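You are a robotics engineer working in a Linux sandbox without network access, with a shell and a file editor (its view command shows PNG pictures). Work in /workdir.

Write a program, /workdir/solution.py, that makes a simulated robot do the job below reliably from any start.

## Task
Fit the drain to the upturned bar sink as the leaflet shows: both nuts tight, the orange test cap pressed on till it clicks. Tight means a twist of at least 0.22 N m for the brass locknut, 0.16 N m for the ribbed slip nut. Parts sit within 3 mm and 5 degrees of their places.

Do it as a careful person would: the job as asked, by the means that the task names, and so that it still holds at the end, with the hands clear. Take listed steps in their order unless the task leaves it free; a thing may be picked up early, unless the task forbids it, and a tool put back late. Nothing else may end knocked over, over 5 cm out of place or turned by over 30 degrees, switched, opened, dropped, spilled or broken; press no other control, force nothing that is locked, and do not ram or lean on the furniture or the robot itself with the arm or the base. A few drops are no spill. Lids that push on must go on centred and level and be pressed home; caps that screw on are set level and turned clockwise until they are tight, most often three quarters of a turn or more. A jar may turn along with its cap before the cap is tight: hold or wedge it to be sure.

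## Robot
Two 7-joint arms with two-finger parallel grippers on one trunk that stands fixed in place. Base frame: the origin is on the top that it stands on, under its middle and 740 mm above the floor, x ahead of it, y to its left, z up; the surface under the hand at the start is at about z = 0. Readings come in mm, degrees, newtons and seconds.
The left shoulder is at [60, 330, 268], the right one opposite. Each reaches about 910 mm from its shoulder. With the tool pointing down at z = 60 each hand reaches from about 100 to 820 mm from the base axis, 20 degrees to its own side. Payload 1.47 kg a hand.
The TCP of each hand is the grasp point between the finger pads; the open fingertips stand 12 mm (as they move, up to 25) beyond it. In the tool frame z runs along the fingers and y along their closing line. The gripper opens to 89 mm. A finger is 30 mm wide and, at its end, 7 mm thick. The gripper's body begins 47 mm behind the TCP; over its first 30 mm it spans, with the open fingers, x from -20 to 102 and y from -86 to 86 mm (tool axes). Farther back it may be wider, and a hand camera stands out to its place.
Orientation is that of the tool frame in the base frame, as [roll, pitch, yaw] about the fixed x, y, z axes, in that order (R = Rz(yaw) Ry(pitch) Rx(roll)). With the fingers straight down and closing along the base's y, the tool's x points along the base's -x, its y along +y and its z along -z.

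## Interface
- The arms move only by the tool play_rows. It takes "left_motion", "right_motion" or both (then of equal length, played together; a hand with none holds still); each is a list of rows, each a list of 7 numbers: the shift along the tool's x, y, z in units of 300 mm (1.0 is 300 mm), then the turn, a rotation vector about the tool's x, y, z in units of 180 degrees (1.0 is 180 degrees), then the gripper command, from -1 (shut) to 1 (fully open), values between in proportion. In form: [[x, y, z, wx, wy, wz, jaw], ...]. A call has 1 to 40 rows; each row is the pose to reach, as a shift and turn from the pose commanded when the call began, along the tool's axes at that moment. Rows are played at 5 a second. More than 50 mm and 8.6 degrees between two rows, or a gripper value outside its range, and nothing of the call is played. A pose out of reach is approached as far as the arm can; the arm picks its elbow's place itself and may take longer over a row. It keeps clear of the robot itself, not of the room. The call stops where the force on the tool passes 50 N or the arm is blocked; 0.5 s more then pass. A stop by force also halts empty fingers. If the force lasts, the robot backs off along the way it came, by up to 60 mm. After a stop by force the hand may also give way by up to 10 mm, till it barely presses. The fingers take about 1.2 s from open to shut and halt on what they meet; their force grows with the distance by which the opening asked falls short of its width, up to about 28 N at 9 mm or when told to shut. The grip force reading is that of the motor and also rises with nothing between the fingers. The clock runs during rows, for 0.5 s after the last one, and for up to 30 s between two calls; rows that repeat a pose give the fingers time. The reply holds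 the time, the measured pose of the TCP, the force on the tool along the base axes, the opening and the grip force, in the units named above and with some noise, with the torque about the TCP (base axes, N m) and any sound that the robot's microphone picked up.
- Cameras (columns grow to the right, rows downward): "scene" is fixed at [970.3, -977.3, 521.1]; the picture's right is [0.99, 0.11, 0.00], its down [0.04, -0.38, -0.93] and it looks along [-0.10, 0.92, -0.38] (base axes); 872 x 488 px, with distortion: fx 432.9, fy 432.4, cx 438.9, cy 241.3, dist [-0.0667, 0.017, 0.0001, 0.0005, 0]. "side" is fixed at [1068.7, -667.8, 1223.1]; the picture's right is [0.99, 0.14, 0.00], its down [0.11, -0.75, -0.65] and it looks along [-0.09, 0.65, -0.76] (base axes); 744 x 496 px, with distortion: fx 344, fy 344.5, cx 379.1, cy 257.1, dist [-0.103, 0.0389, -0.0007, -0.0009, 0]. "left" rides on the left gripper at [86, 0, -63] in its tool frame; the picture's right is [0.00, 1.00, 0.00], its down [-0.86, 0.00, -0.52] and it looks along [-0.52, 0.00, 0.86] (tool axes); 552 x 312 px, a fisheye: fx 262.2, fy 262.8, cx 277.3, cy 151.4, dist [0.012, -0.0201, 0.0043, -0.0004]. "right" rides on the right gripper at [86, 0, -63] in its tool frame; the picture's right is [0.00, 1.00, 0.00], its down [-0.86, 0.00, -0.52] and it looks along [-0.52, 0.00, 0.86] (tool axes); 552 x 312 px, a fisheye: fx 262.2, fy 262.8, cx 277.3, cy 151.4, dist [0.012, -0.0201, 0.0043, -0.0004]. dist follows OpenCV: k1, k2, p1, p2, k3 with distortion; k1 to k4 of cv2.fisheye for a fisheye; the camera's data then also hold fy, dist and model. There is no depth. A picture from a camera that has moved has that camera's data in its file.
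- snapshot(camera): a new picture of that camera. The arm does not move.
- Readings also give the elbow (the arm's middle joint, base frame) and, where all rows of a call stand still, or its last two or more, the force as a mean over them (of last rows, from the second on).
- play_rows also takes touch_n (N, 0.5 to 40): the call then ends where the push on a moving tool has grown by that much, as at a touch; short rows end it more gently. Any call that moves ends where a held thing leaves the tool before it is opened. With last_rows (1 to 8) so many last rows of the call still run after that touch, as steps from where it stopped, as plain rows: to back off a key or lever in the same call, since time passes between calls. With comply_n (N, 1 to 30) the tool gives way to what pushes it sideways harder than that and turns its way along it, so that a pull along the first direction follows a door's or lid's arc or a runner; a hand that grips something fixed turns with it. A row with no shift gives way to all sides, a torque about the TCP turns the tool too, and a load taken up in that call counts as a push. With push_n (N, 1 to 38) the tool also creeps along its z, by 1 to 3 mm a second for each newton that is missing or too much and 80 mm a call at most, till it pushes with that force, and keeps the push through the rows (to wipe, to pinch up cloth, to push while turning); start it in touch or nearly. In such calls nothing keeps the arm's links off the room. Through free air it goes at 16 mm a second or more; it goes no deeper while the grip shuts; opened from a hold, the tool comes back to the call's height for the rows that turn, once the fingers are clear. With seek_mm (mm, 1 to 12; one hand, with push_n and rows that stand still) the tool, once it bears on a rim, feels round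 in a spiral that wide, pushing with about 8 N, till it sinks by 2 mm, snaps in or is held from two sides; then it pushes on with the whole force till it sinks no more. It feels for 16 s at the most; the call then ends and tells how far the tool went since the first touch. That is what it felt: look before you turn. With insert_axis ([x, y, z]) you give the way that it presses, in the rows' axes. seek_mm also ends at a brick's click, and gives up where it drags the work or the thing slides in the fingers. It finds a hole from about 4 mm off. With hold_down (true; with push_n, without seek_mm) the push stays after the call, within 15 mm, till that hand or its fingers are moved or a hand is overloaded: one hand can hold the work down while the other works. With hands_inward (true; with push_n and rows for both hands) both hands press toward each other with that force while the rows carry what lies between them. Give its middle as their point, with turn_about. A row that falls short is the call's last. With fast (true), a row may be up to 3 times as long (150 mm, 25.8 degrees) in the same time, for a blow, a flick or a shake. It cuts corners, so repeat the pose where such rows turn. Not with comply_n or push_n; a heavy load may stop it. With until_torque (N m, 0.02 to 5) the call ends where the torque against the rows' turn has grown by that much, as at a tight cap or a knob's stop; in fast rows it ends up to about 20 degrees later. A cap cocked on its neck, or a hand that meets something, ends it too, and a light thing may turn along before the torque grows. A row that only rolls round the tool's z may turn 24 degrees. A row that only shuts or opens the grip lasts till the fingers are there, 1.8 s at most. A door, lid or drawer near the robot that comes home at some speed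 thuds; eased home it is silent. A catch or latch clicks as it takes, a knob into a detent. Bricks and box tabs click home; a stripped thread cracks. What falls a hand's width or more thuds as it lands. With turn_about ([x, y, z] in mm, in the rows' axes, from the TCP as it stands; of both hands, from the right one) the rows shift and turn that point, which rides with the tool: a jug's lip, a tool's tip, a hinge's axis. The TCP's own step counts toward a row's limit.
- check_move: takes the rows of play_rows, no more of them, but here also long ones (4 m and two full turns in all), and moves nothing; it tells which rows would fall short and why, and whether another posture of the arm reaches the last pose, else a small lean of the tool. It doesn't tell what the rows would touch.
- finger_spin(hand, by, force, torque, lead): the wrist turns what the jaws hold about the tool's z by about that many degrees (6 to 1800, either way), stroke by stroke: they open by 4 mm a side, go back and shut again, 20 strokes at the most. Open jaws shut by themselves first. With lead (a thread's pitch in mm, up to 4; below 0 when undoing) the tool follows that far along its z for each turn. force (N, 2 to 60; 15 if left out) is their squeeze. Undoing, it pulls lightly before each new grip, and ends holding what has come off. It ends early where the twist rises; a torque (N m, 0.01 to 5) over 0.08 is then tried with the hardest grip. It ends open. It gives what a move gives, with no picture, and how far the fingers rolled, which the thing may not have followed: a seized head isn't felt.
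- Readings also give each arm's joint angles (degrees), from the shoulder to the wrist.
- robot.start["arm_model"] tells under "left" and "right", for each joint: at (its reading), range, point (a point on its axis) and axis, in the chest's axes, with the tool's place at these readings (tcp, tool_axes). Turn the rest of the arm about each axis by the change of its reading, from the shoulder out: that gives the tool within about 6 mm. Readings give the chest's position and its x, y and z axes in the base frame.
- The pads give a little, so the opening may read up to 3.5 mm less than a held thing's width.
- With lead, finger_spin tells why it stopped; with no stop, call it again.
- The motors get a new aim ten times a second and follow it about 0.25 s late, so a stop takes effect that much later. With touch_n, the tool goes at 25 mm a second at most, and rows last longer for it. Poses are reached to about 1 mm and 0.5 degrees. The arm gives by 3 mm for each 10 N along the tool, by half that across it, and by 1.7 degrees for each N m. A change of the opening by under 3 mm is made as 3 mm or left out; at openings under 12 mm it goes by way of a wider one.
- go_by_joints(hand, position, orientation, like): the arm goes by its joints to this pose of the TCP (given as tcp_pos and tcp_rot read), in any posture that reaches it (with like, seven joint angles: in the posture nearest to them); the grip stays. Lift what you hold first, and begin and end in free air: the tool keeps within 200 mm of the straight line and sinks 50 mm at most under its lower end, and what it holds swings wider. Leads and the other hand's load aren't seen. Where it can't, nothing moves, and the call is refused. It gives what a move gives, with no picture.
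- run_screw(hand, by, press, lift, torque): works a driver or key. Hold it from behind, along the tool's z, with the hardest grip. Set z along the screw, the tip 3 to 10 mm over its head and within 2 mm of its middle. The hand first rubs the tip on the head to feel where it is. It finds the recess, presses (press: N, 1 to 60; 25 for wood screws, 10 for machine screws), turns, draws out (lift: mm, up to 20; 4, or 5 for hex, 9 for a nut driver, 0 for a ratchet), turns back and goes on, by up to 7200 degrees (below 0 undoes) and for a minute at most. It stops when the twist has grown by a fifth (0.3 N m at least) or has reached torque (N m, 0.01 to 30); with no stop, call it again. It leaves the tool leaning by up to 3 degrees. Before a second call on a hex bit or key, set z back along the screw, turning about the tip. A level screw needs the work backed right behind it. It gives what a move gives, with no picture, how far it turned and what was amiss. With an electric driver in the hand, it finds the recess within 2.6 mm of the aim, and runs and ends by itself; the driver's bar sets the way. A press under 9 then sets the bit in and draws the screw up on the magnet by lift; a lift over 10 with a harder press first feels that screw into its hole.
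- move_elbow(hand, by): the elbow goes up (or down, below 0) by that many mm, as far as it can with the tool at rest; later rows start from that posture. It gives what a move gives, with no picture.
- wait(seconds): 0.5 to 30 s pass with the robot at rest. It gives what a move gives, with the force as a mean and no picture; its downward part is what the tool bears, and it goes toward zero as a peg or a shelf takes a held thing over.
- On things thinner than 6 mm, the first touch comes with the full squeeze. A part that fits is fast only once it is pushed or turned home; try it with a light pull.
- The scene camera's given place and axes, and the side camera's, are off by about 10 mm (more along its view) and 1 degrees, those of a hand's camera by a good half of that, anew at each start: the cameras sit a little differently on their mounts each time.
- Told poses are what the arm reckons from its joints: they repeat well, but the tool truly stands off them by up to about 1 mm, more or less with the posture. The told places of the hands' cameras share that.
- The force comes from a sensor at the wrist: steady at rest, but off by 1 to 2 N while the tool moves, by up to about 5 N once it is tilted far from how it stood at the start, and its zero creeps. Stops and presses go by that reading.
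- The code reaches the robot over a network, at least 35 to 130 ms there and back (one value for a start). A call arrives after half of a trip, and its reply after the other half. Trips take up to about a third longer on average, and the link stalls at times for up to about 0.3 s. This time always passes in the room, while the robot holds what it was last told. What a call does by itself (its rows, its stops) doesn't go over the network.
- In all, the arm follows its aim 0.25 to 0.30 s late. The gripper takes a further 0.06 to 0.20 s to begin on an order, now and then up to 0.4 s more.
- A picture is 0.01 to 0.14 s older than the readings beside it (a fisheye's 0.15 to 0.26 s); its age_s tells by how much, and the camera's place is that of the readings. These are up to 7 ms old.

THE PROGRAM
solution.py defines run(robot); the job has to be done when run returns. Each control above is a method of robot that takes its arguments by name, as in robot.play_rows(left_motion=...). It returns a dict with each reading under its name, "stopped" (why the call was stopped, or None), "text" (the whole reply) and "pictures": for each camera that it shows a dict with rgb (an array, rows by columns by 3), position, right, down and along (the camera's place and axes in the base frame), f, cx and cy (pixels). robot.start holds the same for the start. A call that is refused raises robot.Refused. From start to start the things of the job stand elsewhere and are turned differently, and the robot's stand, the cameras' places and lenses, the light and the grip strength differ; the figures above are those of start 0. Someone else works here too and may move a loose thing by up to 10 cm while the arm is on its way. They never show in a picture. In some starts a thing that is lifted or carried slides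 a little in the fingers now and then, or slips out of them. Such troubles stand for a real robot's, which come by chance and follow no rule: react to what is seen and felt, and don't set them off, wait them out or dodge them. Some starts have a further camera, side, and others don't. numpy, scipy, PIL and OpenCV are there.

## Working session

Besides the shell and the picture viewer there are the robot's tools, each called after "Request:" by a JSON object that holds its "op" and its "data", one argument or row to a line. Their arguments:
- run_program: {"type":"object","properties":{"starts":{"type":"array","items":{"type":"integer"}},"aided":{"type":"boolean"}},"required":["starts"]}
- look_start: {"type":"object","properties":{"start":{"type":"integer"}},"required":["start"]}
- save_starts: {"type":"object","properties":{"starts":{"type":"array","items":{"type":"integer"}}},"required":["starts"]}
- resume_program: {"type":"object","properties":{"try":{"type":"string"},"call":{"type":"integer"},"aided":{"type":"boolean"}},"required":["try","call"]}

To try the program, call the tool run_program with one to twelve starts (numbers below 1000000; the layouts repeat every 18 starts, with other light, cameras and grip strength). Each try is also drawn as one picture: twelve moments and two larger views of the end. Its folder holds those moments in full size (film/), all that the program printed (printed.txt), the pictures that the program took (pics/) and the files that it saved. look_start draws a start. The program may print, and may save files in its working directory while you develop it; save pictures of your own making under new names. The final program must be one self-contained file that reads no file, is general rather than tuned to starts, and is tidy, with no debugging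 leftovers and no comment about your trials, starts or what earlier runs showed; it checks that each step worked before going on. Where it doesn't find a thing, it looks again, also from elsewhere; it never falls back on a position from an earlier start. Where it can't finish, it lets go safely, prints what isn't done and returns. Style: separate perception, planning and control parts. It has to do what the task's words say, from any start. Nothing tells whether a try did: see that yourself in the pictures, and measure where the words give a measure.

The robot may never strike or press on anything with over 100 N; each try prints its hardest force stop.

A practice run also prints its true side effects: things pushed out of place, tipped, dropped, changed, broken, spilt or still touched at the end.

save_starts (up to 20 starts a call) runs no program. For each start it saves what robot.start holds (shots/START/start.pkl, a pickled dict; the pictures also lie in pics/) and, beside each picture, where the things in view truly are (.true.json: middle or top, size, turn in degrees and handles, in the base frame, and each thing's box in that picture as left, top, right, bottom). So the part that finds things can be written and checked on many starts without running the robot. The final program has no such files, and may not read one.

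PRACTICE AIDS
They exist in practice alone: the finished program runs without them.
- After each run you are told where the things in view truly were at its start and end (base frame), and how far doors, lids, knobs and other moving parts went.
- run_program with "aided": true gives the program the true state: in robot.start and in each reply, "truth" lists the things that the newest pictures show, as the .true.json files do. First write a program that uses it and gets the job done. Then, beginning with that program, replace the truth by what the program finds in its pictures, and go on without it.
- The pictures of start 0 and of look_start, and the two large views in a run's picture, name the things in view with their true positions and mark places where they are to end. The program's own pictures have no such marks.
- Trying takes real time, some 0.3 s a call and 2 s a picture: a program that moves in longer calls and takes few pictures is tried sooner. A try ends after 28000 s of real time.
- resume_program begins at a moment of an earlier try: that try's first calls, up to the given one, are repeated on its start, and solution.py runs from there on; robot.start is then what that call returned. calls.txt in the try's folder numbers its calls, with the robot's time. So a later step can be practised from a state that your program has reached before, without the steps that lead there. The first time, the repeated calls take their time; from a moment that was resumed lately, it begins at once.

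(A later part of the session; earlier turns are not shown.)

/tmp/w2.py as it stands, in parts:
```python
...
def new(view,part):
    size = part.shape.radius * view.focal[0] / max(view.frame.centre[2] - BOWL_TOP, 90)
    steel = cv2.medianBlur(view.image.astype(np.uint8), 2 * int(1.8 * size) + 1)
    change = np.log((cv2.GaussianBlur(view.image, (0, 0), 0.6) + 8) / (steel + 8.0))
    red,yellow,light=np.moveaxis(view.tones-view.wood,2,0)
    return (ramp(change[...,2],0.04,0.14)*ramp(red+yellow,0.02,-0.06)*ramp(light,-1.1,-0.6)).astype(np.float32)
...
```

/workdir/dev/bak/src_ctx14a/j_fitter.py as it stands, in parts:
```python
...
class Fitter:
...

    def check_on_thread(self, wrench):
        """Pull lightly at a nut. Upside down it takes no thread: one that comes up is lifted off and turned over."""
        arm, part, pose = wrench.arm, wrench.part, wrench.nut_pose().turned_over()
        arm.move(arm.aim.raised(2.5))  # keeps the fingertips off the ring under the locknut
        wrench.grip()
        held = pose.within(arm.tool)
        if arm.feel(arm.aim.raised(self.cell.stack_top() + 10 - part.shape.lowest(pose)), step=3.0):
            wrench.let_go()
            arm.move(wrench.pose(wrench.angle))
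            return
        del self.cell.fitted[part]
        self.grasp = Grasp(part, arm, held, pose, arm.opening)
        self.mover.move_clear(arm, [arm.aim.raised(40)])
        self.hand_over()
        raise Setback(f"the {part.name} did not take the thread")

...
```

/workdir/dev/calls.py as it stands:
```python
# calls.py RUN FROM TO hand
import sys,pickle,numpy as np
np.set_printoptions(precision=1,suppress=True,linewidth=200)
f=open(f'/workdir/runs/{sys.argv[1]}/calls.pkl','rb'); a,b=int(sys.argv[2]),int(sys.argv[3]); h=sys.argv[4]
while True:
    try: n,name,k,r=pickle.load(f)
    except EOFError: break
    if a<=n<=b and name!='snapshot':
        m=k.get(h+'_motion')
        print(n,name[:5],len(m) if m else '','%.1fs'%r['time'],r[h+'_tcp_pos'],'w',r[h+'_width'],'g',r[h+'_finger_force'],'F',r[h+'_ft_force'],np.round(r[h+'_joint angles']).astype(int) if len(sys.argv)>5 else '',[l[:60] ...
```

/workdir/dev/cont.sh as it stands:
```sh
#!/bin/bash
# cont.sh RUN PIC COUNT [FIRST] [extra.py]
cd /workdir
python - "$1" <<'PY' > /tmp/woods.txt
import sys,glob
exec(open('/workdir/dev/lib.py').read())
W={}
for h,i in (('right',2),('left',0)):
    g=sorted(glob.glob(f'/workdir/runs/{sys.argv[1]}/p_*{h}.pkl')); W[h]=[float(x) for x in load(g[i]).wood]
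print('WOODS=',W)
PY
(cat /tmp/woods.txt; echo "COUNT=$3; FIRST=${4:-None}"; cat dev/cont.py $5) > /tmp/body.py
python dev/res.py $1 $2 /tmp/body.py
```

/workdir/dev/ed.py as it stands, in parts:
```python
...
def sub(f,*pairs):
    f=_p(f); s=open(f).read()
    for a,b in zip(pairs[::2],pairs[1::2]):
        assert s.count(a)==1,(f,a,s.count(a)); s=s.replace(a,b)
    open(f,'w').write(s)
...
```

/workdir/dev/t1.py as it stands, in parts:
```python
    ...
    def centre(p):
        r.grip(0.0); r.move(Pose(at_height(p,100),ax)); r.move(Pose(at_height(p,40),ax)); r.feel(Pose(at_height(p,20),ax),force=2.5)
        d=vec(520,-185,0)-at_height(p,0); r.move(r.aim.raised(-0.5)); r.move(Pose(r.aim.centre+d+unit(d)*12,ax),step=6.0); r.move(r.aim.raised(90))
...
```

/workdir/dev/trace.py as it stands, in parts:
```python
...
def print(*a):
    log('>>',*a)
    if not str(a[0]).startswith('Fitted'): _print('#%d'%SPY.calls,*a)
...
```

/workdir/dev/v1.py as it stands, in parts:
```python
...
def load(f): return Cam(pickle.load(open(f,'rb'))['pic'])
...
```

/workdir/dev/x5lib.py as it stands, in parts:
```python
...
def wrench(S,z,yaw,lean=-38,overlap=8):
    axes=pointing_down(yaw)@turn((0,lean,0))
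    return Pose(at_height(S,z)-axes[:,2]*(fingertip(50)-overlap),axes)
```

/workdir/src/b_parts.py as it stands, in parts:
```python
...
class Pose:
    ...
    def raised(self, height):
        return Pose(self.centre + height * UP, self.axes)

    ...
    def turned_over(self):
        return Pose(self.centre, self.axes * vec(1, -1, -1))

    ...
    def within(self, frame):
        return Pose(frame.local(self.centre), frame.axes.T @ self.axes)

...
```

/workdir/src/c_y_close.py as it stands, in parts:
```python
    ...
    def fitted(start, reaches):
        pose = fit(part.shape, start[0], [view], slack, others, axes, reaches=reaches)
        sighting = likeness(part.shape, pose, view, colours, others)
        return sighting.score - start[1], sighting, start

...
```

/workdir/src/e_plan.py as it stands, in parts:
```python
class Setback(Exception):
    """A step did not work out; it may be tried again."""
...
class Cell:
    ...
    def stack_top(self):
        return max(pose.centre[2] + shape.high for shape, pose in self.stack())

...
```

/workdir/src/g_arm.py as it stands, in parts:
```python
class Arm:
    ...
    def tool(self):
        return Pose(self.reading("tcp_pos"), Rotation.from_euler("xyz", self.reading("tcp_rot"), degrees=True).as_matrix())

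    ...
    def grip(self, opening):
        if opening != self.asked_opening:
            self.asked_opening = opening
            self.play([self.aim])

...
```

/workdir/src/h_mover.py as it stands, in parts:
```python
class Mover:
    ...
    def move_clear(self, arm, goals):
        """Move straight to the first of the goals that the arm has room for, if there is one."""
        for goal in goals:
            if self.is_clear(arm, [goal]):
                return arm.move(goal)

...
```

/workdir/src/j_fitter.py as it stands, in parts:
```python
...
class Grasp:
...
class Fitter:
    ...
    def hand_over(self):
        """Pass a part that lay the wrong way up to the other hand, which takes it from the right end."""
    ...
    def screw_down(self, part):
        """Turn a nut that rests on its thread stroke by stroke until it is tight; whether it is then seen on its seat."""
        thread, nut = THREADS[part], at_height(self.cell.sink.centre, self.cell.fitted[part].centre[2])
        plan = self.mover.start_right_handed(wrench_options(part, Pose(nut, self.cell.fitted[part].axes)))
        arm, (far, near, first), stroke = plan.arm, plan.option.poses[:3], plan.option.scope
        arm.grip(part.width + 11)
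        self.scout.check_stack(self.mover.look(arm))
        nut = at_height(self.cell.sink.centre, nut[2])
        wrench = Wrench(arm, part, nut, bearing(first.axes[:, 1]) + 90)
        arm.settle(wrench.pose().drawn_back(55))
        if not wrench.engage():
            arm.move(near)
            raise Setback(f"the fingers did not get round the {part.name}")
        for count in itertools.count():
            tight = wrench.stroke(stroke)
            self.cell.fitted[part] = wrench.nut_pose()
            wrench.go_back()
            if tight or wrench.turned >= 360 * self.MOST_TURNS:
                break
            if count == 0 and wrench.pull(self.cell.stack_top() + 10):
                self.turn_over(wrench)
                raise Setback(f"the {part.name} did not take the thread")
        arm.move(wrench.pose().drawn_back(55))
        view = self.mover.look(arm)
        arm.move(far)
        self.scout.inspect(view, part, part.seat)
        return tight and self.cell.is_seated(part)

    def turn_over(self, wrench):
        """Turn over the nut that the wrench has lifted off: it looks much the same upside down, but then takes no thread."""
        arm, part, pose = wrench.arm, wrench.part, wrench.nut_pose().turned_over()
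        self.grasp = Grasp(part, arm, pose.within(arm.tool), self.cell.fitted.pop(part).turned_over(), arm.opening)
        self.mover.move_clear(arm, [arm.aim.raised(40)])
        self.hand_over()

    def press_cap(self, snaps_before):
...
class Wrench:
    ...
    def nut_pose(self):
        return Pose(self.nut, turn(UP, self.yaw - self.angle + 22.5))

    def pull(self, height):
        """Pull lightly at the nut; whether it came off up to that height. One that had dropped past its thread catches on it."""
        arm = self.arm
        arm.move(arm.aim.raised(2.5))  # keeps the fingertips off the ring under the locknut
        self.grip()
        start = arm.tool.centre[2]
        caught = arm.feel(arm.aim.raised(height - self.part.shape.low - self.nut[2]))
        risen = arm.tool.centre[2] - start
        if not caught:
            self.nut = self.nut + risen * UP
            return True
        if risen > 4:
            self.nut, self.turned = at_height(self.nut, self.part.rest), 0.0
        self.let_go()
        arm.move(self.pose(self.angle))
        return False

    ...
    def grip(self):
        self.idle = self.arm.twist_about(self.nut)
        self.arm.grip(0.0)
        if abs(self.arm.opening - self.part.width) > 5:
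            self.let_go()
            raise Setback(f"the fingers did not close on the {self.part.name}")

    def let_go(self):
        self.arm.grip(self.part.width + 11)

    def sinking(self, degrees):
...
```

View /workdir/pics/m.png

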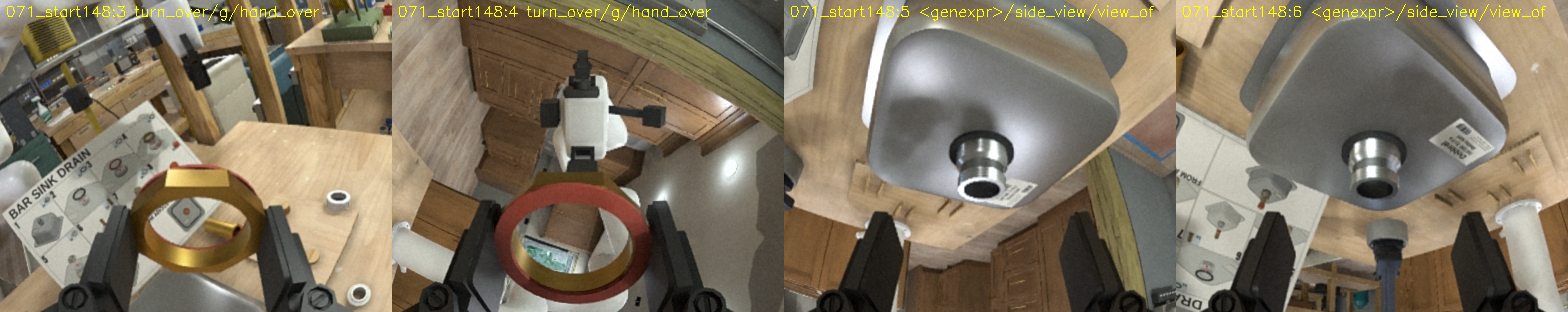

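```bash
cd /workdir && cat src/b_parts.py | sed -n 150,285p; grep -n "def fingertip" -A8 src/*.py; grep -n "def wrench_pose" -A14 src/f_grasp.py; python dev/calls.py 071_start148 13 46 right | cut -c1-200
```

```text
            points = pose.place(points)
            hidden = [other.hides(at.local(points), at.local(eye)) for other, at in self.members if other is not shape]
            seen = ~np.any([np.zeros(len(points)), *hidden], axis=0)
            found.append((points[seen], tangents[seen] @ pose.axes.T, outward[seen] @ pose.axes.T))
        return tuple(np.vstack(column) for column in zip(*found))


@dataclass
class Block:
    """An obstacle: a box, or an upright cylinder in that box, whose faces are pushed out by `radius`."""
    centre: np.ndarray
    half: np.ndarray
    axes: np.ndarray = field(default_factory=lambda: np.eye(3))
    radius: float = 0.0
    cylinder: bool = False

    @staticmethod
    def capsule(a, b, radius):
        a, b = np.asarray(a, float), np.asarray(b, float)
        return Block((a + b) / 2, vec(0, 0, np.linalg.norm(b - a) / 2), frame_on(unit(b - a)), radius)

    def distance(self, points):
        local = np.abs((points - self.centre) @ self.axes)
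        if self.cylinder:
            local[..., :2] = np.linalg.norm(local[..., :2], axis=-1, keepdims=True) * vec(1, 0)
        d = local - self.half
        return np.linalg.norm(np.maximum(d, 0.0), axis=-1) + np.minimum(d.max(axis=-1), 0.0) - self.radius

    def hides(self, points, eye):
        """Whether the line from the eye to each point passes through the block's bounding box."""
        start, rays, half = (eye - self.centre) @ self.axes, (points - eye) @ self.axes + 1e-9, self.half + self.radius
        near, far = (-np.sign(rays) * half - start) / rays, (np.sign(rays) * half - start) / rays
        return np.maximum(near.max(axis=-1), 0.0) < np.minimum(far.min(axis=-1), 1.0)


class Sheet:
    """A flat convex polygon, its corners anticlockwise from above, with points spread along its border."""

    def __init__(self, corners, spacing):
        corners = np.array(corners, float)
        sides = list(zip(corners, np.roll(corners, -1, axis=0)))
        shares = [(np.arange(n) + 0.5) / n for n in (int(np.linalg.norm(b - a) / spacing) + 1 for a, b in sides)]
        self.points = np.vstack([a + (b - a) * t[:, None] for (a, b), t in zip(sides, shares)])
        self.tangents = np.vstack([np.tile(unit(b - a), (len(t), 1)) for (a, b), t in zip(sides, shares)])
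        self.outward = np.cross(self.tangents, unit(np.cross(corners[1] - corners[0], corners[2] - corners[1])))

    def edges(self, eye):
        return self.points, self.tangents, self.outward


def fingertip(opening):
    """How far the fingertips stand beyond the TCP: they swing on 55 mm links."""
    return np.sqrt(55.0 ** 2 - (opening / 2 - 9.0) ** 2) - 30.0


def finger_balls(opening):
    """Centres (tool frame) and radii of spheres that fill the fingers and their links."""
    tip, balls = fingertip(opening), []
    for side, x in itertools.product((-1, 1), (-11, -4, 4, 11)):
        balls += [(x, side * (opening / 2 + r), tip - back, r) for back, r in ((3.5, 3.5), (9, 4), (15, 4.5), (22, 5), (30, 6), (40, 7))]
        balls += [(x / 2, side * (opening / 2 + out), tip - back, 12) for out, back in ((14, 50), (20, 64))]
    balls = np.array(balls)
    return balls[:, :3], balls[:, 3]


def ring_shape(inner, outer, height, flats=0):
    return Shape([(inner, -height / 2), (outer, -height / 2), (outer, height / 2), (inner, height / 2)], flats)


@dataclass(eq=False)
class Part:
    name: str
    shape: Shape
    colour: str
    width: float          # across the fingers
    overlap: tuple        # how far the fingertips reach past the band: wanted, and at least
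    release: tuple        # heights of its middle between which it may be let go on the spigot
    rest: float           # height of its middle once it has been let go there
    seat: float           # height of its middle once it is fitted
    band: float = 0.0     # where the pads hold it, above its middle
    offset: float = 0.0   # of the fingers from its axis, where it is taken by its wall
    flat: tuple = (0, 180)  # tilts at which it lies on a flat top
    play: float = 0.75    # how far off the middle it still goes on

    def __eq__(self, other):
        return isinstance(other, Part) and self.name == other.name

    def __hash__(self):
        return hash(self.name)

    def flattened(self, pose):
        """The nearest pose in which it can lie on a flat top."""
        return pose.tilted_to(min(self.flat, key=lambda tilt: abs(tilt - pose.tilt)))


@dataclass
class Thread:
    """How a nut is screwed down."""
    twist: float    # N m that it is tightened to; well over what the job asks, since the reading is noisy
    enough: float   # N m that will do where the fingers slip or the sink turns along before that
    lean: float     # of the tool, to keep the palm off what stands above the nut
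    overlap: float  # how far the fingertips reach past the nut's middle
    strokes: tuple  # degrees that one stroke may turn, the best first
    pace: float     # degrees a row
    pitch: float = 2.15


LEAFLET_HALF, LEAFLET_HEIGHT, LEAFLET_BACK, LEAFLET_FRONT = 210.0, 265.0, -53.0, 96.0
LEAFLET = Sheet([(LEAFLET_FRONT, -LEAFLET_HALF, 0), (LEAFLET_FRONT, LEAFLET_HALF, 0),
                 (LEAFLET_BACK, LEAFLET_HALF, LEAFLET_HEIGHT), (LEAFLET_BACK, -LEAFLET_HALF, LEAFLET_HEIGHT)], 14)
BENCH_DEPTH, BENCH_WIDTH = 795.0, 1215.0
BENCH = Sheet([(0, 0, 0), (-BENCH_DEPTH, 0, 0), (-BENCH_DEPTH, -BENCH_WIDTH, 0), (0, -BENCH_WIDTH, 0)], 30)
SINK_RIM = Sheet([(135, -120, 2), (135, 120, 2), (120, 135, 2), (-120, 135, 2), (-135, 120, 2), (-135, -120, 2),
                  (-120, -135, 2), (120, -135, 2)], 22)
SPIGOT = Shape([(15.15, -43.7), (22.9, -40), (22.9, -24.3), (19.2, -20.3), (19.2, -11.9), (19.65, -11.9), (19.65, 0), (15.15, 0)])
SPIGOT_TOP, BOWL_TOP, BOWL_HALF, RIM_HALF = 140.0, 100.0, 115.0, 135.0
GASKET = Part("rubber gasket", ring_shape(23.6, 29.8, 4), "black", 11, (6.0, -1.0), (139, 152), 102, 102, offset=24.2, play=1.4)
FRICTION_RING = Part("friction ring", ring_shape(23.5, 29.8, 2), "red", 60, (7.0, -1.0), (111, 124), 105, 105)
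FRICTION_RING_BY_WALL = replace(FRICTION_RING, width=11, overlap=(6.0, -1.0), release=(139, 152), offset=24.2, play=1.4)
LOCKNUT = Part("locknut", ring_shape(23.05, 28.5, 10.8, flats=8), "brass", 57, (6.5, 0.0), (117, 124), 120.5, 111.5)
WASHER = Part("tailpiece washer", Shape([(10.8, -6.25), (12.3, -6.25), (13.7, -4.6), (13.7, -1.2), (19, -1.2),
                                         (19, 1.2), (13.7, 1.2), (13.7, 4.6), (12.3, 6.25), (10.8, 6.25)]),
              "white", 38, (2.7, 0.5), (139, 145), 141.25, 141.25, play=1.2)
TAILPIECE = Part("tailpiece", Shape([(14.5, -37.5), (18.9, -37.5), (18.9, -36.5), (15.75, -36.5), (15.75, 37.5), (14.5, 37.5)]),
                 "brass", 32, (14.0, -2.0), (177.5, 182.5), 180, 180, band=20, flat=(0, 92.4, 180), play=1.4)
SLIP_NUT = Part("slip nut", Shape([(22.2, -9.1), (23.7, -9.1), (23.7, 8.5), (16.45, 8.5), (16.45, 5.6), (22.2, 5.6)]),
                "white", 50, (5.5, -1.0), (150, 200), 149, 140)
CAP = Part("test cap", Shape([(16.5, -9.7), (19.75, -9.7), (19.75, 8.3), (18, 10.3), (0, 10.3), (0, 7.5), (16.5, 7.5)]),
           "orange", 39, (6.0, -2.0), (210, 217), 213, 212)
PARTS = [GASKET, FRICTION_RING, LOCKNUT, WASHER, TAILPIECE, SLIP_NUT, CAP]
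THREADS = {LOCKNUT: Thread(0.42, 0.28, 0, 3.0, (270, 180, 90), 18), SLIP_NUT: Thread(0.34, 0.215, -38, 8.0, (120, 90, 60), 6)}
RINGS, CUPS = PARTS[:3], PARTS[5:]  # a cup is open at one end, and has to be the right way up
RAIL_TOP, BOARD_TOP = 21.0, 9.0
LEVELS = (0.0, BOARD_TOP, RAIL_TOP, BOWL_TOP)
BOARD_HALF, PEGS, PEG_HALF = vec(85, 95, BOARD_TOP), (vec(-40, -48, 0), vec(40, 48, 0)), vec(15, 15, 29)
BOARD = Sheet([BOARD_HALF * (x, y, 1) for x, y in ((1, -1), (1, 1), (-1, 1), (-1, -1))], 10)
src/b_parts.py:200:def fingertip(opening):
src/b_parts.py-201-    """How far the fingertips stand beyond the TCP: they swing on 55 mm links."""
src/b_parts.py-202-    return np.sqrt(55.0 ** 2 - (opening / 2 - 9.0) ** 2) - 30.0
src/b_parts.py-203-
src/b_parts.py-204-
src/b_parts.py-205-def finger_balls(opening):
src/b_parts.py-206-    """Centres (tool frame) and radii of spheres that fill the fingers and their links."""
src/b_parts.py-207-    tip, balls = fingertip(opening), []
src/b_parts.py-208-    for side, x in itertools.product((-1, 1), (-11, -4, 4, 11)):
208:def wrench_pose(part, nut, yaw):
209-    """Tool pose whose fingers hold a nut on the spigot."""
210-    thread = THREADS[part]
211-    axes = leaning(yaw, thread.lean)
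212-    return Pose(nut - axes[:, 2] * (fingertip(part.width) - thread.overlap), axes)
213-
214-
215-def wrench_options(part, pose):
216-    """Ways to reach a nut and to turn it through a stroke. Their poses: far, near, holding, and along the stroke."""
217-    yaws = bearing(pose.axes[:, 0]) + 22.5 + np.arange(0, 360, 45) if part.shape.flats else np.arange(0, 360, 20)
218-    options = []
219-    for (rank, stroke), yaw in itertools.product(enumerate(THREADS[part].strokes), yaws):
220-        arc = [wrench_pose(part, pose.centre, yaw - angle) for angle in np.arange(0, stroke + STROKE_RESERVE + 1, 30)]
221-        options.append(Option(12.0 * rank, [arc[0].drawn_back(100).raised(50), arc[0].drawn_back(55), *arc], stroke))
222-    return options
13 play_ 19 351.5s [419.1, 36.4, 129.3] w 68.4 g 0.0 F [0.3, 0.0, -0.2]  
14 play_ 1 353.5s [419.1, 36.1, 130.4] w 57.1 g 27.4 F [0.1, 0.0, 0.4]  
15 play_ 40 365.3s [419.5, 34.7, 130.7] w 57.1 g 27.7 F [3.1, -1.2, 0.6]  
16 play_ 6 367.1s [419.0, 35.0, 130.6] w 57.1 g 27.9 F [0.0, -2.5, 3.5]  
17 play_ 1 368.3s [418.8, 35.8, 129.9] w 68.0 g 0.0 F [0.4, 0.0, -0.4]  
18 play_ 14 371.7s [419.0, 36.1, 130.4] w 68.0 g 0.1 F [0.7, 0.2, -0.3]  
19 play_ 1 372.5s [419.0, 36.0, 132.3] w 68.0 g 0.0 F [0.3, 0.1, -0.2]  
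20 play_ 1 374.3s [419.0, 36.0, 132.3] w 57.1 g 27.5 F [0.4, 0.0, -0.3]  
21 play_ 30 376.7s [419.4, 35.6, 147.0] w 40.4 g 5.8 F [0.9, -0.6, 0.1]  ['stopped in row 10 (right hand): the held thing left the tool']
22 play_ 1 377.9s [419.4, 35.6, 146.9] w 68.4 g 0.2 F [0.4, 0.1, 0.0]  
23 play_ 1 378.7s [418.6, 36.1, 138.8] w 68.4 g 0.0 F [0.2, 0.4, -0.2]  
24 play_ 1 380.9s [419.2, 35.7, 140.9] w 40.4 g 27.9 F [0.8, -0.4, 3.3]  
25 play_ 1 382.2s [418.2, 35.7, 138.9] w 68.0 g 0.1 F [0.2, 0.6, -0.1]  
26 play_ 2 383.3s [418.7, 35.9, 169.7] w 68.0 g 0.0 F [0.6, 0.5, -0.4]  
27 play_ 2 384.3s [418.2, 35.9, 198.9] w 68.0 g 0.1 F [0.5, 0.1, -0.6]  
28 play_ 2 385.3s [418.1, 35.8, 228.5] w 68.0 g 0.0 F [0.5, 0.2, -0.3]  
29 go_by  387.1s [419.1, 36.1, 280.5] w 68.0 g 0.1 F [0.5, 0.4, 0.4]  
30 wait  388.2s [419.1, 36.0, 280.2] w 68.0 g 0.0 F [0.2, 0.2, -0.1]  
32 play_ 4 389.8s [417.2, 35.3, 185.5] w 68.0 g 0.1 F [0.5, 0.4, 0.1]  
33 play_ 1 390.6s [417.5, 35.0, 184.5] w 68.0 g 0.1 F [0.5, 0.5, 0.3]  
34 play_ 1 391.4s [417.5, 35.0, 184.5] w 68.0 g 0.1 F [0.2, 0.4, 0.1]  
35 play_ 1 392.2s [417.5, 35.0, 184.5] w 68.0 g 0.0 F [0.4, 0.4, 0.1]  
36 play_ 19 396.6s [417.4, 34.6, 130.1] w 68.0 g 0.1 F [0.2, 0.0, -0.2]  
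37 play_ 1 398.6s [417.3, 34.5, 129.9] w 57.1 g 27.9 F [0.2, 0.0, -0.1]  
38 play_ 40 407.2s [418.7, 32.9, 130.1] w 57.1 g 27.6 F [1.8, -3.0, 1.2]  
39 play_ 6 409.4s [417.7, 32.6, 130.1] w 57.1 g 26.9 F [1.5, -2.9, 1.2]  
40 play_ 1 410.6s [417.0, 35.4, 129.5] w 68.0 g 0.1 F [0.2, 0.2, -0.2]  
41 play_ 14 414.2s [417.7, 34.9, 129.9] w 68.0 g 0.1 F [0.7, 0.5, -0.4]  
42 play_ 1 415.0s [417.3, 34.9, 133.0] w 68.0 g 0.1 F [0.3, 0.4, -0.4]  
43 play_ 1 416.9s [417.6, 34.6, 133.0] w 57.1 g 27.5 F [0.4, 0.3, -0.3]  
44 play_ 30 423.5s [417.2, 34.7, 176.8] w 57.1 g 27.2 F [0.4, 0.3, -1.1]  
45 play_ 2 424.5s [417.6, 34.6, 215.9] w 57.1 g 27.0 F [0.4, 0.2, -1.4]  
46 go_by  426.0s [417.6, 34.7, 216.2] w 57.1 g 27.0 F [0.6, 0.3, -1.0]  
```

```bash
cd /workdir && ls runs/071_start148/pics | head; python - <<'E'
from PIL import Image
import glob
fs=sorted(glob.glob('/workdir/runs/071_start148/pics/*.png'))[:5]
print(fs)
ims=[Image.open(f).crop((150,90,410,312)).resize((520,444),Image.LANCZOS) for f in fs[:4]]
m=Image.new('RGB',(520*4,444))
for i,im in enumerate(ims): m.paste(im,(520*i,0))
m.save('/workdir/pics/m.png')
E
```

```text
1001_left.json
1001_left.png
281_right.json
281_right.png
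289_right.json
289_right.png
314_right.json
314_right.png
340_right.json
340_right.png
['/workdir/runs/071_start148/pics/1001_left.png', '/workdir/runs/071_start148/pics/281_right.png', '/workdir/runs/071_start148/pics/289_right.png', '/workdir/runs/071_start148/pics/314_right.png', '/workdir/runs/071_start148/pics/340_right.png']
```

View /workdir/pics/m.png

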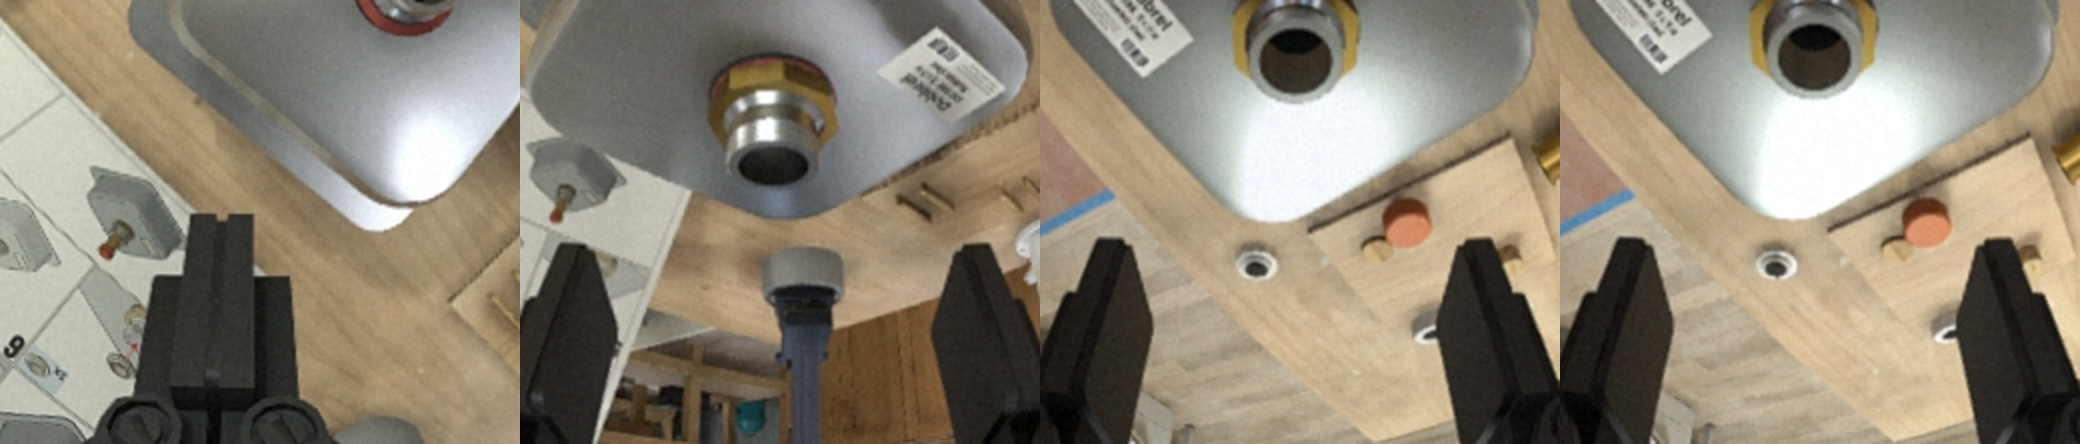

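```bash
cd /workdir && python - <<'E'
import pickle,glob
for f in sorted(glob.glob('runs/071_start148/p_00[0-6]*.pkl')):
    d=pickle.load(open(f,'rb'))
    r=d if 'truth' in d else d.get('reply',d)
    print(f,[k for k in d][:8] if f.endswith('0_right.pkl') else '')
    t=r.get('truth')
    for x in t or []:
        if any(n in x['name'] for n in('friction','locknut','gasket')): print('   ',{k:v for k,v in x.items() if k not in('box','handles')})
    print('   ',r.get('right_tcp_pos'),r.get('right_tcp_rot'),r.get('left_tcp_pos'),r.get('left_tcp_rot'))
E
cat dev/trace.py | head -60
```

```text
runs/071_start148/p_001_right.pkl 
    None None None None
runs/071_start148/p_002_right.pkl 
    None None None None
runs/071_start148/p_003_right.pkl 
    None None None None
runs/071_start148/p_004_left.pkl 
    None None None None
runs/071_start148/p_005_right.pkl 
    None None None None
runs/071_start148/p_006_right.pkl 
    None None None None


# ---- development tracing (not part of the final file)
import pickle,time,builtins,traceback,sys
np.set_printoptions(precision=1,suppress=True,linewidth=250)
NAMES={GASKET:'rubber gasket',FRICTION_RING:'friction ring',LOCKNUT:'brass locknut',WASHER:'tailpiece washer',TAILPIECE:'flanged tailpiece',SLIP_NUT:'ribbed slip nut',CAP:'test cap'}
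CALLS=open('calls.pkl','wb'); LOG=open('log.txt','w',buffering=1); _print=print
class Spy:
    def __init__(s,robot): s.r=robot; s.Refused=robot.Refused; s.start=robot.start; s.last=dict(robot.start); s.n=0; s.calls=0; s.T={t['name']:t for t in robot.start.get('truth',[])}; s.job=None
    def __getattr__(s,name):
        def f(**k):
            s.calls+=1
            try: r=getattr(s.r,name)(**k)
            except s.Refused as e: log('   REFUSED',name,str(e)[:30],k.get('hand'),np.round(s.last.get(k.get('hand','left')+'_joint angles')),np.round(k.get('like',0))); raise
            s.last.update(r); s.T.update({t['name']:t for t in r.get('truth',[]) or []})
            pickle.dump((s.calls,name,k,{a:b for a,b in r.items() if a not in('pictures','truth')}),CALLS); CALLS.flush()
            if name=='snapshot':
                s.n+=1; cam=k['camera']; a=getattr(s.job.mover,cam,None); tag='/'.join(x.name for x in traceback.extract_stack()[-6:-3])
                pickle.dump({'pic':r['pictures'][cam],'tag':tag[-28:],'mount':a and a.mount,'state':dump_state(s.job),'read':{a:b for a,b in s.last.items() if a!='pictures'}},open(f'p_{s.n:03d}_{cam}.pkl','wb'))
            else:
                ex=[l[:150] for l in r['text'].split('\n') if not l.startswith(('left_','right_','chest','time','taken')) and 'joints allow' not in l and 'so far' not in l and 'as much as was asked' not in l and 'amount asked' not in l]
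                j=s.job
                if j and j.cell.unhooked and (k.get('hand')=='left' or 'left_motion' in k):
                    g=j.mover.left.kin.clearance(np.array([r['left_joint angles']],float),[j.cell.rail()])[0]
                    if g<14: log('rodgap %.0f'%g,name,np.round(r['left_joint angles']))
                if r.get('stopped') and 'touch_n' not in k and 'until_torque' not in k: log('   stopped',name,r['stopped'])
                if ex:
                    log('   text',name,ex)
                    if any('leant' in e or 'struck' in e for e in ex): _print('CONTACT',s.calls,ex)
            return r
        return f
def dump_state(j):
    c=j.cell; P=lambda p:p and (p.centre,p.axes); g=j.fitter.grasp
    return dict(bench=P(c.bench),leaflet=P(c.leaflet),sink=P(c.sink),board=P(c.board),loose={PARTS.index(k):P(v) for k,v in c.loose.items()},fitted={PARTS.index(k):P(v) for k,v in c.fitted.items()},grasp=g and (PARTS.index(g.part),P(g.held)))
def log(*a): _print('#%d p%d %.0fs'%(SPY.calls,SPY.n,SPY.last.get('time',0)),*a,file=LOG)
def print(*a):
    log('>>',*a)
    if not str(a[0]).startswith('Fitted'): _print('#%d'%SPY.calls,*a)
def show(x):
    if isinstance(x,Pose): return '%s t%.1f y%.0f'%(x.centre,x.tilt,bearing(x.axes[:,0]))
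    if isinstance(x,Sighting): return '%s s=%.2f'%(show(x.pose),x.score)
    if isinstance(x,Plan): return '%s c%.0f/%.0f q%s %s'%(x.arm.name,x.cost,x.option.cost,x.posture.round().astype(int),show(x.option.poses[-1]))
    if isinstance(x,Option): return 'opt c%.0f %s'%(x.cost,show(x.poses[-1]))
    if isinstance(x,(Part,Arm)): return x.name
    if isinstance(x,(tuple,list)): return '('+', '.join(show(y) for y in x[:3])+')'
    if isinstance(x,(float,np.floating)): return '%.2f'%x
    if isinstance(x,(View,Cell)): return ''
    return str(x)
def true(part,r=None):
    t=SPY.T.get(NAMES.get(part,part)); return '| err %s t%s y%s'%(r.pose.centre-vec(*t['centre'])-(70*UP if 'sink' in t['name'] else 0),t['tilt'],t['yaw']) if t else ''
def hook(owner,name,after=None):
    f=owner[name] if isinstance(owner,dict) else getattr(owner,name)
    def g(*a,**k):
        t=time.process_time(); r=f(*a,**k); t=time.process_time()-t
        log(name,after(r,*a) if after else show(r),'[%.0fs]'%t if t>3 else ''); return r
    owner.__setitem__(name,g) if isinstance(owner,dict) else setattr(owner,name,g)
def st(a): return '%s %s F%s w%.1f'%(a.name,a.tool.centre,a.force,a.opening)
G=globals()
for n in ('find_sink','find_leaflet','find_bench','calibrate','rail_bearing','find_board','leaflet_shift'): hook(G,n)
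hook(G,'sight_stack',lambda r,*a:show(r)+true('upturned bar sink',r))
```

```bash
cd /workdir && python - <<'E'
import pickle,glob,numpy as np
from scipy.spatial.transform import Rotation as R
for f in sorted(glob.glob('runs/071_start148/p_00[0-6]*.pkl')):
    d=pickle.load(open(f,'rb')); r=d['read']; h=f.split('_')[-1][:-4]
    print(f,r[h+'_tcp_pos'],r[h+'_width']); A=R.from_euler('xyz',r[h+'_tcp_rot'],degrees=True).as_matrix()
    for x in r.get('truth') or []:
        if any(n in x['name'] for n in('friction','locknut','gasket')): print('   ',x['name'],x['centre'],x['tilt'],x['yaw'],((np.array(x['centre'])-r[h+'_tcp_pos'])@A).round(1))
E
```

```text
runs/071_start148/p_001_right.pkl [419.8, 35.7, 280.3] 68.4
    rubber gasket [420.0, 37.0, 102.0] 0 -179.0 [ -0.5   1.2 178.3]
    friction ring [420.0, 36.0, 105.0] 0 20.0 [ -0.3   0.2 175.3]
    brass locknut [420.0, 35.0, 111.0] 180 38.0 [ -0.   -0.7 169.3]
runs/071_start148/p_002_right.pkl [419.1, 36.0, 280.2] 68.0
    rubber gasket [418.0, 36.0, 102.0] 0 170.0 [  1.4   0.3 178.2]
    friction ring [418.0, 35.0, 105.0] 0 128.0 [  1.6  -0.7 175.2]
    brass locknut [418.0, 34.0, 111.0] 180 128.0 [  1.9  -1.6 169.2]
runs/071_start148/p_003_right.pkl [550.3, -21.5, 330.1] 57.1
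    rubber gasket [416.0, 34.0, 102.0] 0 60.0 [-262.   -38.2   55.1]
    friction ring [549.0, 8.0, 332.0] 90 -180.0 [ 1.2 -2.  29.5]
    brass locknut [549.0, 1.0, 332.0] 90 174.0 [ 1.2 -2.  22.5]
runs/071_start148/p_004_left.pkl [546.8, 12.5, 331.9] 59.5
    rubber gasket [416.0, 34.0, 102.0] 0 60.0 [ -29.  -262.4  -26.9]
    friction ring [549.0, 8.0, 331.0] 90 -180.0 [1.4 0.  4.9]
    brass locknut [549.0, 1.0, 331.0] 90 139.0 [-0.1  0.1 11.7]
runs/071_start148/p_005_right.pkl [439.5, 116.4, 225.8] 74.8
    rubber gasket [416.0, 34.0, 102.0] 0 60.0 [-38.2  -1.  145.6]
    friction ring [534.0, 413.0, 294.0] 168 100.0 [ 268.9   13.7 -170.5]
    brass locknut [608.0, -610.0, -734.0] 0 -103.0 [-289.5  353.9 1126.2]
runs/071_start148/p_006_right.pkl [502.2, 34.8, 225.6] 74.8
    rubber gasket [416.0, 34.0, 102.0] 0 60.0 [-39.    0.6 145.6]
    friction ring [534.0, 413.0, 294.0] 168 100.0 [   7.2 -378.1  -75.4]
    brass locknut [608.0, -610.0, -734.0] 0 -103.0 [425.1 645.  866.7]
```

```bash
cd /workdir && ls -d runs/06[78]* runs/070*; for r in runs/067_start148 runs/068_start148; do echo == $r; grep -v "note_loose\|find_board\|sight_on_sink" $r/log.txt | head -40 | cut -c1-190; done
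```

```text
runs/067_start148
runs/068_start148
runs/070_start166
== runs/067_start148
#5 p0 341s start right c3/0 q[  27    7   19  100   -3   73 -148] [419.9  36.  130. ] t180.0 y-105 
#8 p1 343s sight_stack [419.1  35.8 140. ] t0.0 y51 s=0.65| err [-0.9 -0.2  0. ] t0 y51.0 
#12 p1 350s feel False right [419.1  36.  130.2] F[ 0.5  0.5 -0.4] w68.4 short 0.3 
#13 p1 352s grip right [419.1  36.  130.4] F[0.8 0.1 0. ] w57.1 idle 0.01 
#14 p1 355s    text play_rows ['stopped in row 10 (right hand): the held thing left the tool; the commanded pose is now the measured one']
#14 p1 355s feel True right [419.1  35.6 156.5] F[ 0.5 -0.1 -0.1] w40.4 short 17.3 
#16 p1 357s check_on_thread None 
#17 p1 359s grip right [418.7  35.8 129.8] F[ 0.2  0.2 -0.2] w57.1 idle 0.01 
#19 p1 369s advance 270 turned 270 z111.5 tw 0.02 F[ 3.3 -0.2 -0.3] 
#22 p1 376s grip right [419.2  35.9 130.2] F[-0.1  0.   0. ] w57.1 idle 0.00 
#24 p1 386s advance 270 turned 540 z111.5 tw 0.01 F[ 0.9  0.8 -0.1] 
#27 p1 392s grip right [419.2  35.8 130.4] F[ 0.5  0.3 -0.1] w57.1 idle 0.01 
#29 p1 403s advance 270 turned 810 z111.5 tw 0.03 F[-0.8  0.4  0.4] 
#32 p1 409s grip right [419.5  36.  129.5] F[0.5 0.2 0. ] w57.1 idle 0.00 
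#34 p1 420s advance 270 turned 1080 z111.5 tw 0.01 F[0.3 0.5 0. ] 
#37 p1 426s grip right [419.4  36.1 130.3] F[ 0.3  0.2 -0.1] w57.1 idle 0.01 
#39 p1 436s advance 270 turned 1350 z111.5 tw -0.01 F[ 0.3  0.7 -0.3] 
#42 p1 443s grip right [419.   35.9 129.8] F[0.8 0.3 0. ] w57.1 idle 0.00 
#44 p1 453s advance 270 turned 1620 z111.5 tw 0.01 F[ 0.6  0.6 -0.2] 
#47 p1 460s grip right [418.9  36.2 130. ] F[ 0.3  0.4 -0.1] w57.1 idle 0.01 
#49 p1 470s advance 270 turned 1890 z111.5 tw 0.00 F[ 0.7  0.9 -0.4] 
#52 p1 477s grip right [419.3  36.1 129.4] F[ 0.4  0.3 -0.4] w57.1 idle 0.01 
#53 p1 480s feel False right [419.1  35.4 173.6] F[ 0.1  0.2 -1.3] w57.1 short 0.4 
#55 p1 483s park True left 
#60 p1 515s start right c14/0 q[   5   14    4  115   95   82 -108] [550.2 -17.9 329.7] t90.3 y1 [27s]
#62 p2 516s sight_held locknut from [ 0.3 -0.3 17.9] ax0.3 to [-7.  -0.5 17.8] t0.1 y-22 s=1.76 ax-0.1 | err [-1.7  1.2 -1.9] t90 
#65 p2 523s start left c9/2 q[ 107    4 -116  132   91   88  -18] [530.9  83.2 329.3] t94.2 y13 
#70 p2 527s swing 3 [ 104.   -4. -100.  130.   94.   73.  -19.] -> [ 130.   -1. -126.  130.   96.   75.  -19.] gap [ 6.8 32.7]
#74 p2 536s feel False left [544.9  14.7 323.7] F[ 0.9 -0.3 -0.1] w71.5 short 0.5 
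#79 p3 542s sight_held locknut from [-0.9 -0.  15.3] ax11.8 to [-1.4  0.7 13.2] t168.4 y112 s=1.72 ax11.4 | err [0.3 0.8 0.1] t90 
#79 p3 542s hand_over None [29s]
#79 p3 542s >> Setback: the locknut did not take the thread.
#82 p3 548s park True right 
#88 p3 556s start left c4/0 q[ 150  -13 -115  111   -1   68 -114] [420.5  35.8 130.2] t168.4 y-150 
#90 p4 557s sight_held locknut from [-1.4  0.7 13.2] ax11.4 to [-1.5 -0.  12.6] t168.2 y112 s=1.56 ax11.7 | err [ 0.3 -0.2 -0.3] t1 
#90 p4 557s sight_stack [419.1  35.2 140. ] t0.0 y51 s=0.57| err [0.1 0.2 0. ] t0 y51.0 
#97 p4 566s feel True left [421.7  35.  159.5] F[ 2.6 -0.6  0.3] w57.1 short 29.8 
#98 p4 567s lower False 
#101 p5 570s sight_held locknut from [-1.5 -0.  12.6] ax11.7 to [-1.7 -0.  12.7] t168.2 y112 s=1.66 ax11.6 | err [0.5 0.4 0.1] t0 
#106 p5 576s feel True left [420.9  35.5 160.1] F[ 0.8 -0.8  1.3] w57.1 short 29.6 
== runs/068_start148
#1 p0 335s ring [('friction', [420.0, 36.0, 105.0], 0), ('brass lo', [420.0, 35.0, 111.0], 180)]
#2 p0 336s ring [('friction', [420.0, 36.0, 105.0], 0), ('brass lo', [420.0, 35.0, 111.0], 180)]
#3 p0 338s ring [('friction', [420.0, 36.0, 105.0], 0), ('brass lo', [420.0, 35.0, 111.0], 180)]
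#4 p0 340s ring [('friction', [420.0, 36.0, 105.0], 0), ('brass lo', [420.0, 35.0, 111.0], 180)]
#5 p0 341s ring [('friction', [420.0, 36.0, 105.0], 0), ('brass lo', [420.0, 35.0, 111.0], 180)]
#5 p0 341s start right c3/0 q[  27    7   19  100   -3   73 -148] [419.9  36.  130. ] t180.0 y-105 
#6 p0 342s ring [('friction', [420.0, 36.0, 105.0], 0), ('brass lo', [420.0, 35.0, 111.0], 180)]
#7 p0 343s ring [('friction', [420.0, 36.0, 105.0], 0), ('brass lo', [420.0, 35.0, 111.0], 180)]
#8 p1 343s sight_stack [419.1  35.9 140. ] t0.0 y51 s=0.65| err [-0.9 -0.1  0. ] t0 y51.0 
#9 p1 345s ring [('friction', [420.0, 36.0, 105.0], 0), ('brass lo', [420.0, 35.0, 111.0], 180)]
#10 p1 346s ring [('friction', [420.0, 36.0, 105.0], 0), ('brass lo', [420.0, 35.0, 111.0], 180)]
#11 p1 347s ring [('friction', [420.0, 36.0, 105.0], 0), ('brass lo', [420.0, 35.0, 111.0], 180)]
#12 p1 347s ring [('friction', [420.0, 36.0, 105.0], 0), ('brass lo', [420.0, 35.0, 111.0], 180)]
#13 p1 352s ring [('friction', [420.0, 36.0, 105.0], 0), ('brass lo', [420.0, 35.0, 111.0], 180)]
#13 p1 352s feel False right [418.9  36.1 129.8] F[ 0.1  0.2 -0.2] w68.4 short 0.3 
#14 p1 353s ring [('friction', [420.0, 36.0, 105.0], 0), ('brass lo', [420.0, 35.0, 111.0], 180)]
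#15 p1 354s ring [('friction', [420.0, 36.0, 105.0], 0), ('brass lo', [420.0, 36.0, 111.0], 180)]
#15 p1 354s grip right [419.2  35.8 132.7] F[0.  0.3 0.3] w57.1 idle 0.00 
#16 p1 358s ring [('friction', [420.0, 36.0, 105.0], 0), ('brass lo', [420.0, 36.0, 155.0], 180)]
#16 p1 358s feel False right [419.1  36.2 176.8] F[ 0.6  0.7 -1.3] w57.1 short 0.5 
#18 p1 360s park True left 
#23 p1 393s start right c14/0 q[   7   14    2  116   95   83 -108] [549.8 -21.1 330. ] t89.9 y-0 [26s]
#25 p2 394s sight_held locknut from [ 0.1  0.2 21.1] ax-0.1 to [-2.6 -0.2 20.8] t0.9 y-22 s=1.66 ax-0.9 | err [-1.2  1.  -1.5] t90 
#28 p2 400s start left c9/2 q[ 57  -4 -64 132  87  81 -17] [531.8  82.6 333.1] t93.8 y13 
#34 p2 410s feel False left [544.7  13.3 328.7] F[ 0.5 -0.7 -0.4] w71.5 short 1.0 
#39 p3 416s sight_held locknut from [-0.2 -0.  15.1] ax11.8 to [-1.7  0.7 14.6] t167.5 y112 s=1.68 ax12.3 | err [-0.6  0.8  1.1] t90 
#39 p3 416s hand_over None [29s]
#39 p3 416s >> Setback: the locknut did not take the thread.
#42 p3 423s park True left 
#47 p3 429s start right c10/4 q[ 58  45 -10  51  -2 103 -25] [440.9 117.6 225.7] t160.0 y75 
#50 p4 432s sight_stack [420.4  37.6 140. ] t0.0 y51 s=0.59| err [0.4 1.6 0. ] t0 y51.0 
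#50 p4 432s sight_on_stack friction ring [420.4  37.5 104.7] t0.4 y-15 s=1.57| err [ 0.4  1.5 -0.3] t0 y20.0 
#50 p4 432s is_still_seated True 
#52 p4 437s park True right 
#57 p4 444s start left c6/0 q[ 151  -14 -115  110   -1   69 -114] [422.1  37.7 131.6] t167.5 y-150 
#59 p5 445s sight_held locknut from [-1.7  0.7 14.6] ax12.3 to [-1.5  0.1 13.7] t167.9 y112 s=1.64 ax12.0 | err [ 0.2  0.4 -0.2] t1 
#59 p5 445s sight_stack [419.6  35.7 140. ] t0.0 y51 s=0.66| err [-0.4 -0.3  0. ] t0 y51.0 
#66 p5 457s feel True left [420.7  36.6 135.6] F[ 0.4 -0.2  0.4] w57.1 short 5.3 
#66 p5 457s lower True 
#70 p6 461s sight_stack [419.4  36.1 140. ] t0.0 y51 s=0.64| err [-0.6  0.1  0. ] t0 y51.0 
```

```bash
cd /workdir && cat dev/ed.py && python - <<'E'
exec(open('/workdir/dev/ed.py').read())
sub('j_fitter','''            raise Setback(f"the fingers did not get round the {part.name}")
        for count''','''            raise Setback(f"the fingers did not get round the {part.name}")
        if nut[2] < part.seat + 3:
            self.check_on_thread(wrench)
        for count''','''            if count == 0 and wrench.pull(self.cell.stack_top() + 10):
                self.turn_over(wrench)
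                raise Setback(f"the {part.name} did not take the thread")
''','''            if count == 0:
                self.check_on_thread(wrench)
''','''    def turn_over(self, wrench):
        """Turn over the nut that the wrench has lifted off: it looks much the same upside down, but then takes no thread."""
        arm, part, pose = wrench.arm, wrench.part, wrench.nut_pose().turned_over()
        self.grasp = Grasp(part, arm, pose.within(arm.tool), self.cell.fitted.pop(part).turned_over(), arm.opening)
        self.mover.move_clear(arm, [arm.aim.raised(40)])
        self.hand_over()
''','''    def check_on_thread(self, wrench):
        """Try the nut with a light pull. One that comes off is turned over: upside down it looks the same but takes no thread."""
        if wrench.pull(self.cell.stack_top() + 10):
            arm, part, pose = wrench.arm, wrench.part, wrench.nut_pose().turned_over()
            self.grasp = Grasp(part, arm, pose.within(arm.tool), self.cell.fitted.pop(part).turned_over(), arm.opening)
            self.mover.move_clear(arm, [arm.aim.raised(40)])
            self.hand_over()
            raise Setback(f"the {part.name} did not take the thread")
''','''        risen = arm.tool.centre[2] - start
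        if not caught:''','''        risen = arm.tool.centre[2] - start
        self.check_grip()
        if not caught:''','''        self.arm.grip(0.0)
        if abs(self.arm.opening - self.part.width) > 5:
            self.let_go()
            raise Setback(f"the fingers did not close on the {self.part.name}")
''','''        self.arm.grip(0.0)
        self.check_grip()

    def check_grip(self):
        if abs(self.arm.opening - self.part.width) > 5:
            self.let_go()
            raise Setback(f"the fingers do not hold the {self.part.name}")
''')
E
dev/cont.sh 066_start148 33 1 LOCKNUT; cat src/g_arm.py
```

```text
def _p(f): return '/workdir/'+(f if '/' in f else 'src/'+f+'.py')
def sub(f,*pairs):
    f=_p(f); s=open(f).read()
    for a,b in zip(pairs[::2],pairs[1::2]):
        assert s.count(a)==1,(f,a,s.count(a)); s=s.replace(a,b)
    open(f,'w').write(s)
def cut(f,a,b,new):
    f=_p(f); s=open(f).read(); assert s.count(a)==1,(a,s.count(a)); i=s.index(a); j=s.index(b,i+1) if b else len(s); open(f,'w').write(s[:i]+new+s[j:])
call 243


class Arm:
    """Control of one arm. It keeps the last readings and the pose that was last commanded."""

    def __init__(self, robot, readings, name, prepare):
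        self.robot, self.readings, self.name = robot, readings, name
        self.prepare = prepare  # is told of each straight move beforehand
        self.kin = Kinematics(readings, name)
        self.aim, self.asked_opening = self.tool, self.opening
        self.mount = self.wood = None
        self.snaps = 0

    def reading(self, key):
        return np.array(self.readings[f"{self.name}_{key}"], float)

    @property
    def tool(self):
        return Pose(self.reading("tcp_pos"), Rotation.from_euler("xyz", self.reading("tcp_rot"), degrees=True).as_matrix())

    @property
    def posture(self):
        return self.reading("joint angles")

    @property
    def opening(self):
        return float(self.reading("width"))

    @property
    def is_empty(self):
        return self.asked_opening > 0 or self.opening < 3

    @property
    def force(self):
        return self.reading("ft_force")

    def twist_about(self, point):
        """Torque (N m) with which the tool is held back when it turns clockwise about an upright line through the point."""
        return (self.reading("wrist_torque") + np.cross(self.tool.centre - point, self.force) / 1000)[2]

    def call(self, control, **arguments):
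        try:
            reply = getattr(self.robot, control)(**arguments)
        except self.robot.Refused as refusal:
            raise NoWay(f"{control} was refused: {refusal}") from refusal
        self.readings.update(reply)
        self.snaps += any(line.startswith("heard") and ("snap" in line or "click" in line) for line in reply["text"].splitlines())
        return reply

    def play(self, poses, **options):
        """Lead the tool through the poses, one a row. Returns why it stopped early, or None."""
        jaw = float(np.clip(self.asked_opening / 44.4 - 1, -1, 1))
        for first in range(0, len(poses), 40):
            steps = [pose.within(self.aim) for pose in poses[first:first + 40]]
            rows = [[*map(float, step.centre / 300), *map(float, turn_between(np.eye(3), step.axes) / 180), jaw] for step in steps]
            reply = self.call("play_rows", **{f"{self.name}_motion": rows}, **options)
            stopped = reply["stopped"] or ("out of reach" if "out of reach" in reply["text"] else None)
            self.aim = self.tool if stopped else poses[first:first + 40][-1]
            if stopped:
                return stopped
        return None

    def head_for(self, goal, step, **options):
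        """Go straight towards the goal; open fingers go on when something that they brushed comes free of them."""
        self.prepare(self, [goal])
        for _ in range(3):
            stopped = self.play(poses_between(self.aim, goal, step, 8.0), **options)
            if not (stopped and "left the tool" in stopped and self.asked_opening):
                break
        return stopped

    def move(self, goal, step=25.0):
        stopped = self.head_for(goal, step)
        if stopped:
            raise Setback(f"the {self.name} arm was stopped: {stopped}")

    def feel(self, goal, step=1.5, force=3.5):
        """Move slowly towards the goal until something is touched; whether that happened."""
        return self.head_for(goal, step, touch_n=force) is not None

    def settle(self, goal):
        """Move there, and work off what the arm falls short by."""
        self.move(goal)
        for _ in range(3):
            miss = np.concatenate([goal.centre - self.tool.centre, turn_between(self.tool.axes, goal.axes)])
            if np.linalg.norm(miss[:3]) < 0.35:
                break
            self.move(self.aim.nudged(0.8 * miss))

    def shift(self, offset, step=25.0):
        self.move(Pose(self.aim.centre + offset, self.aim.axes), step)

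    def grip(self, opening):
        if opening != self.asked_opening:
            self.asked_opening = opening
            self.play([self.aim])

    def go_by_joints(self, posture, goal=None):
        goal = goal or self.kin.pose(posture)
        angles = Rotation.from_matrix(goal.axes).as_euler("xyz", degrees=True)
        stopped = self.call("go_by_joints", hand=self.name, position=goal.centre.tolist(), orientation=angles.tolist(),
                            like=posture.tolist())["stopped"]
        self.aim = self.tool if stopped else goal
        if stopped:
            raise Setback(f"the {self.name} arm was stopped: {stopped}")

    def rest(self, seconds=0.5):
        self.call("wait", seconds=seconds)

    def look(self, screens):
        """A picture from the hand's camera, once the arm is at rest."""
        self.rest()
        view = View(self.robot.snapshot(camera=self.name)["pictures"][self.name], self.tool, self.opening, screens, self.wood)
        return view if self.mount is None else view.remount(self.mount)
```

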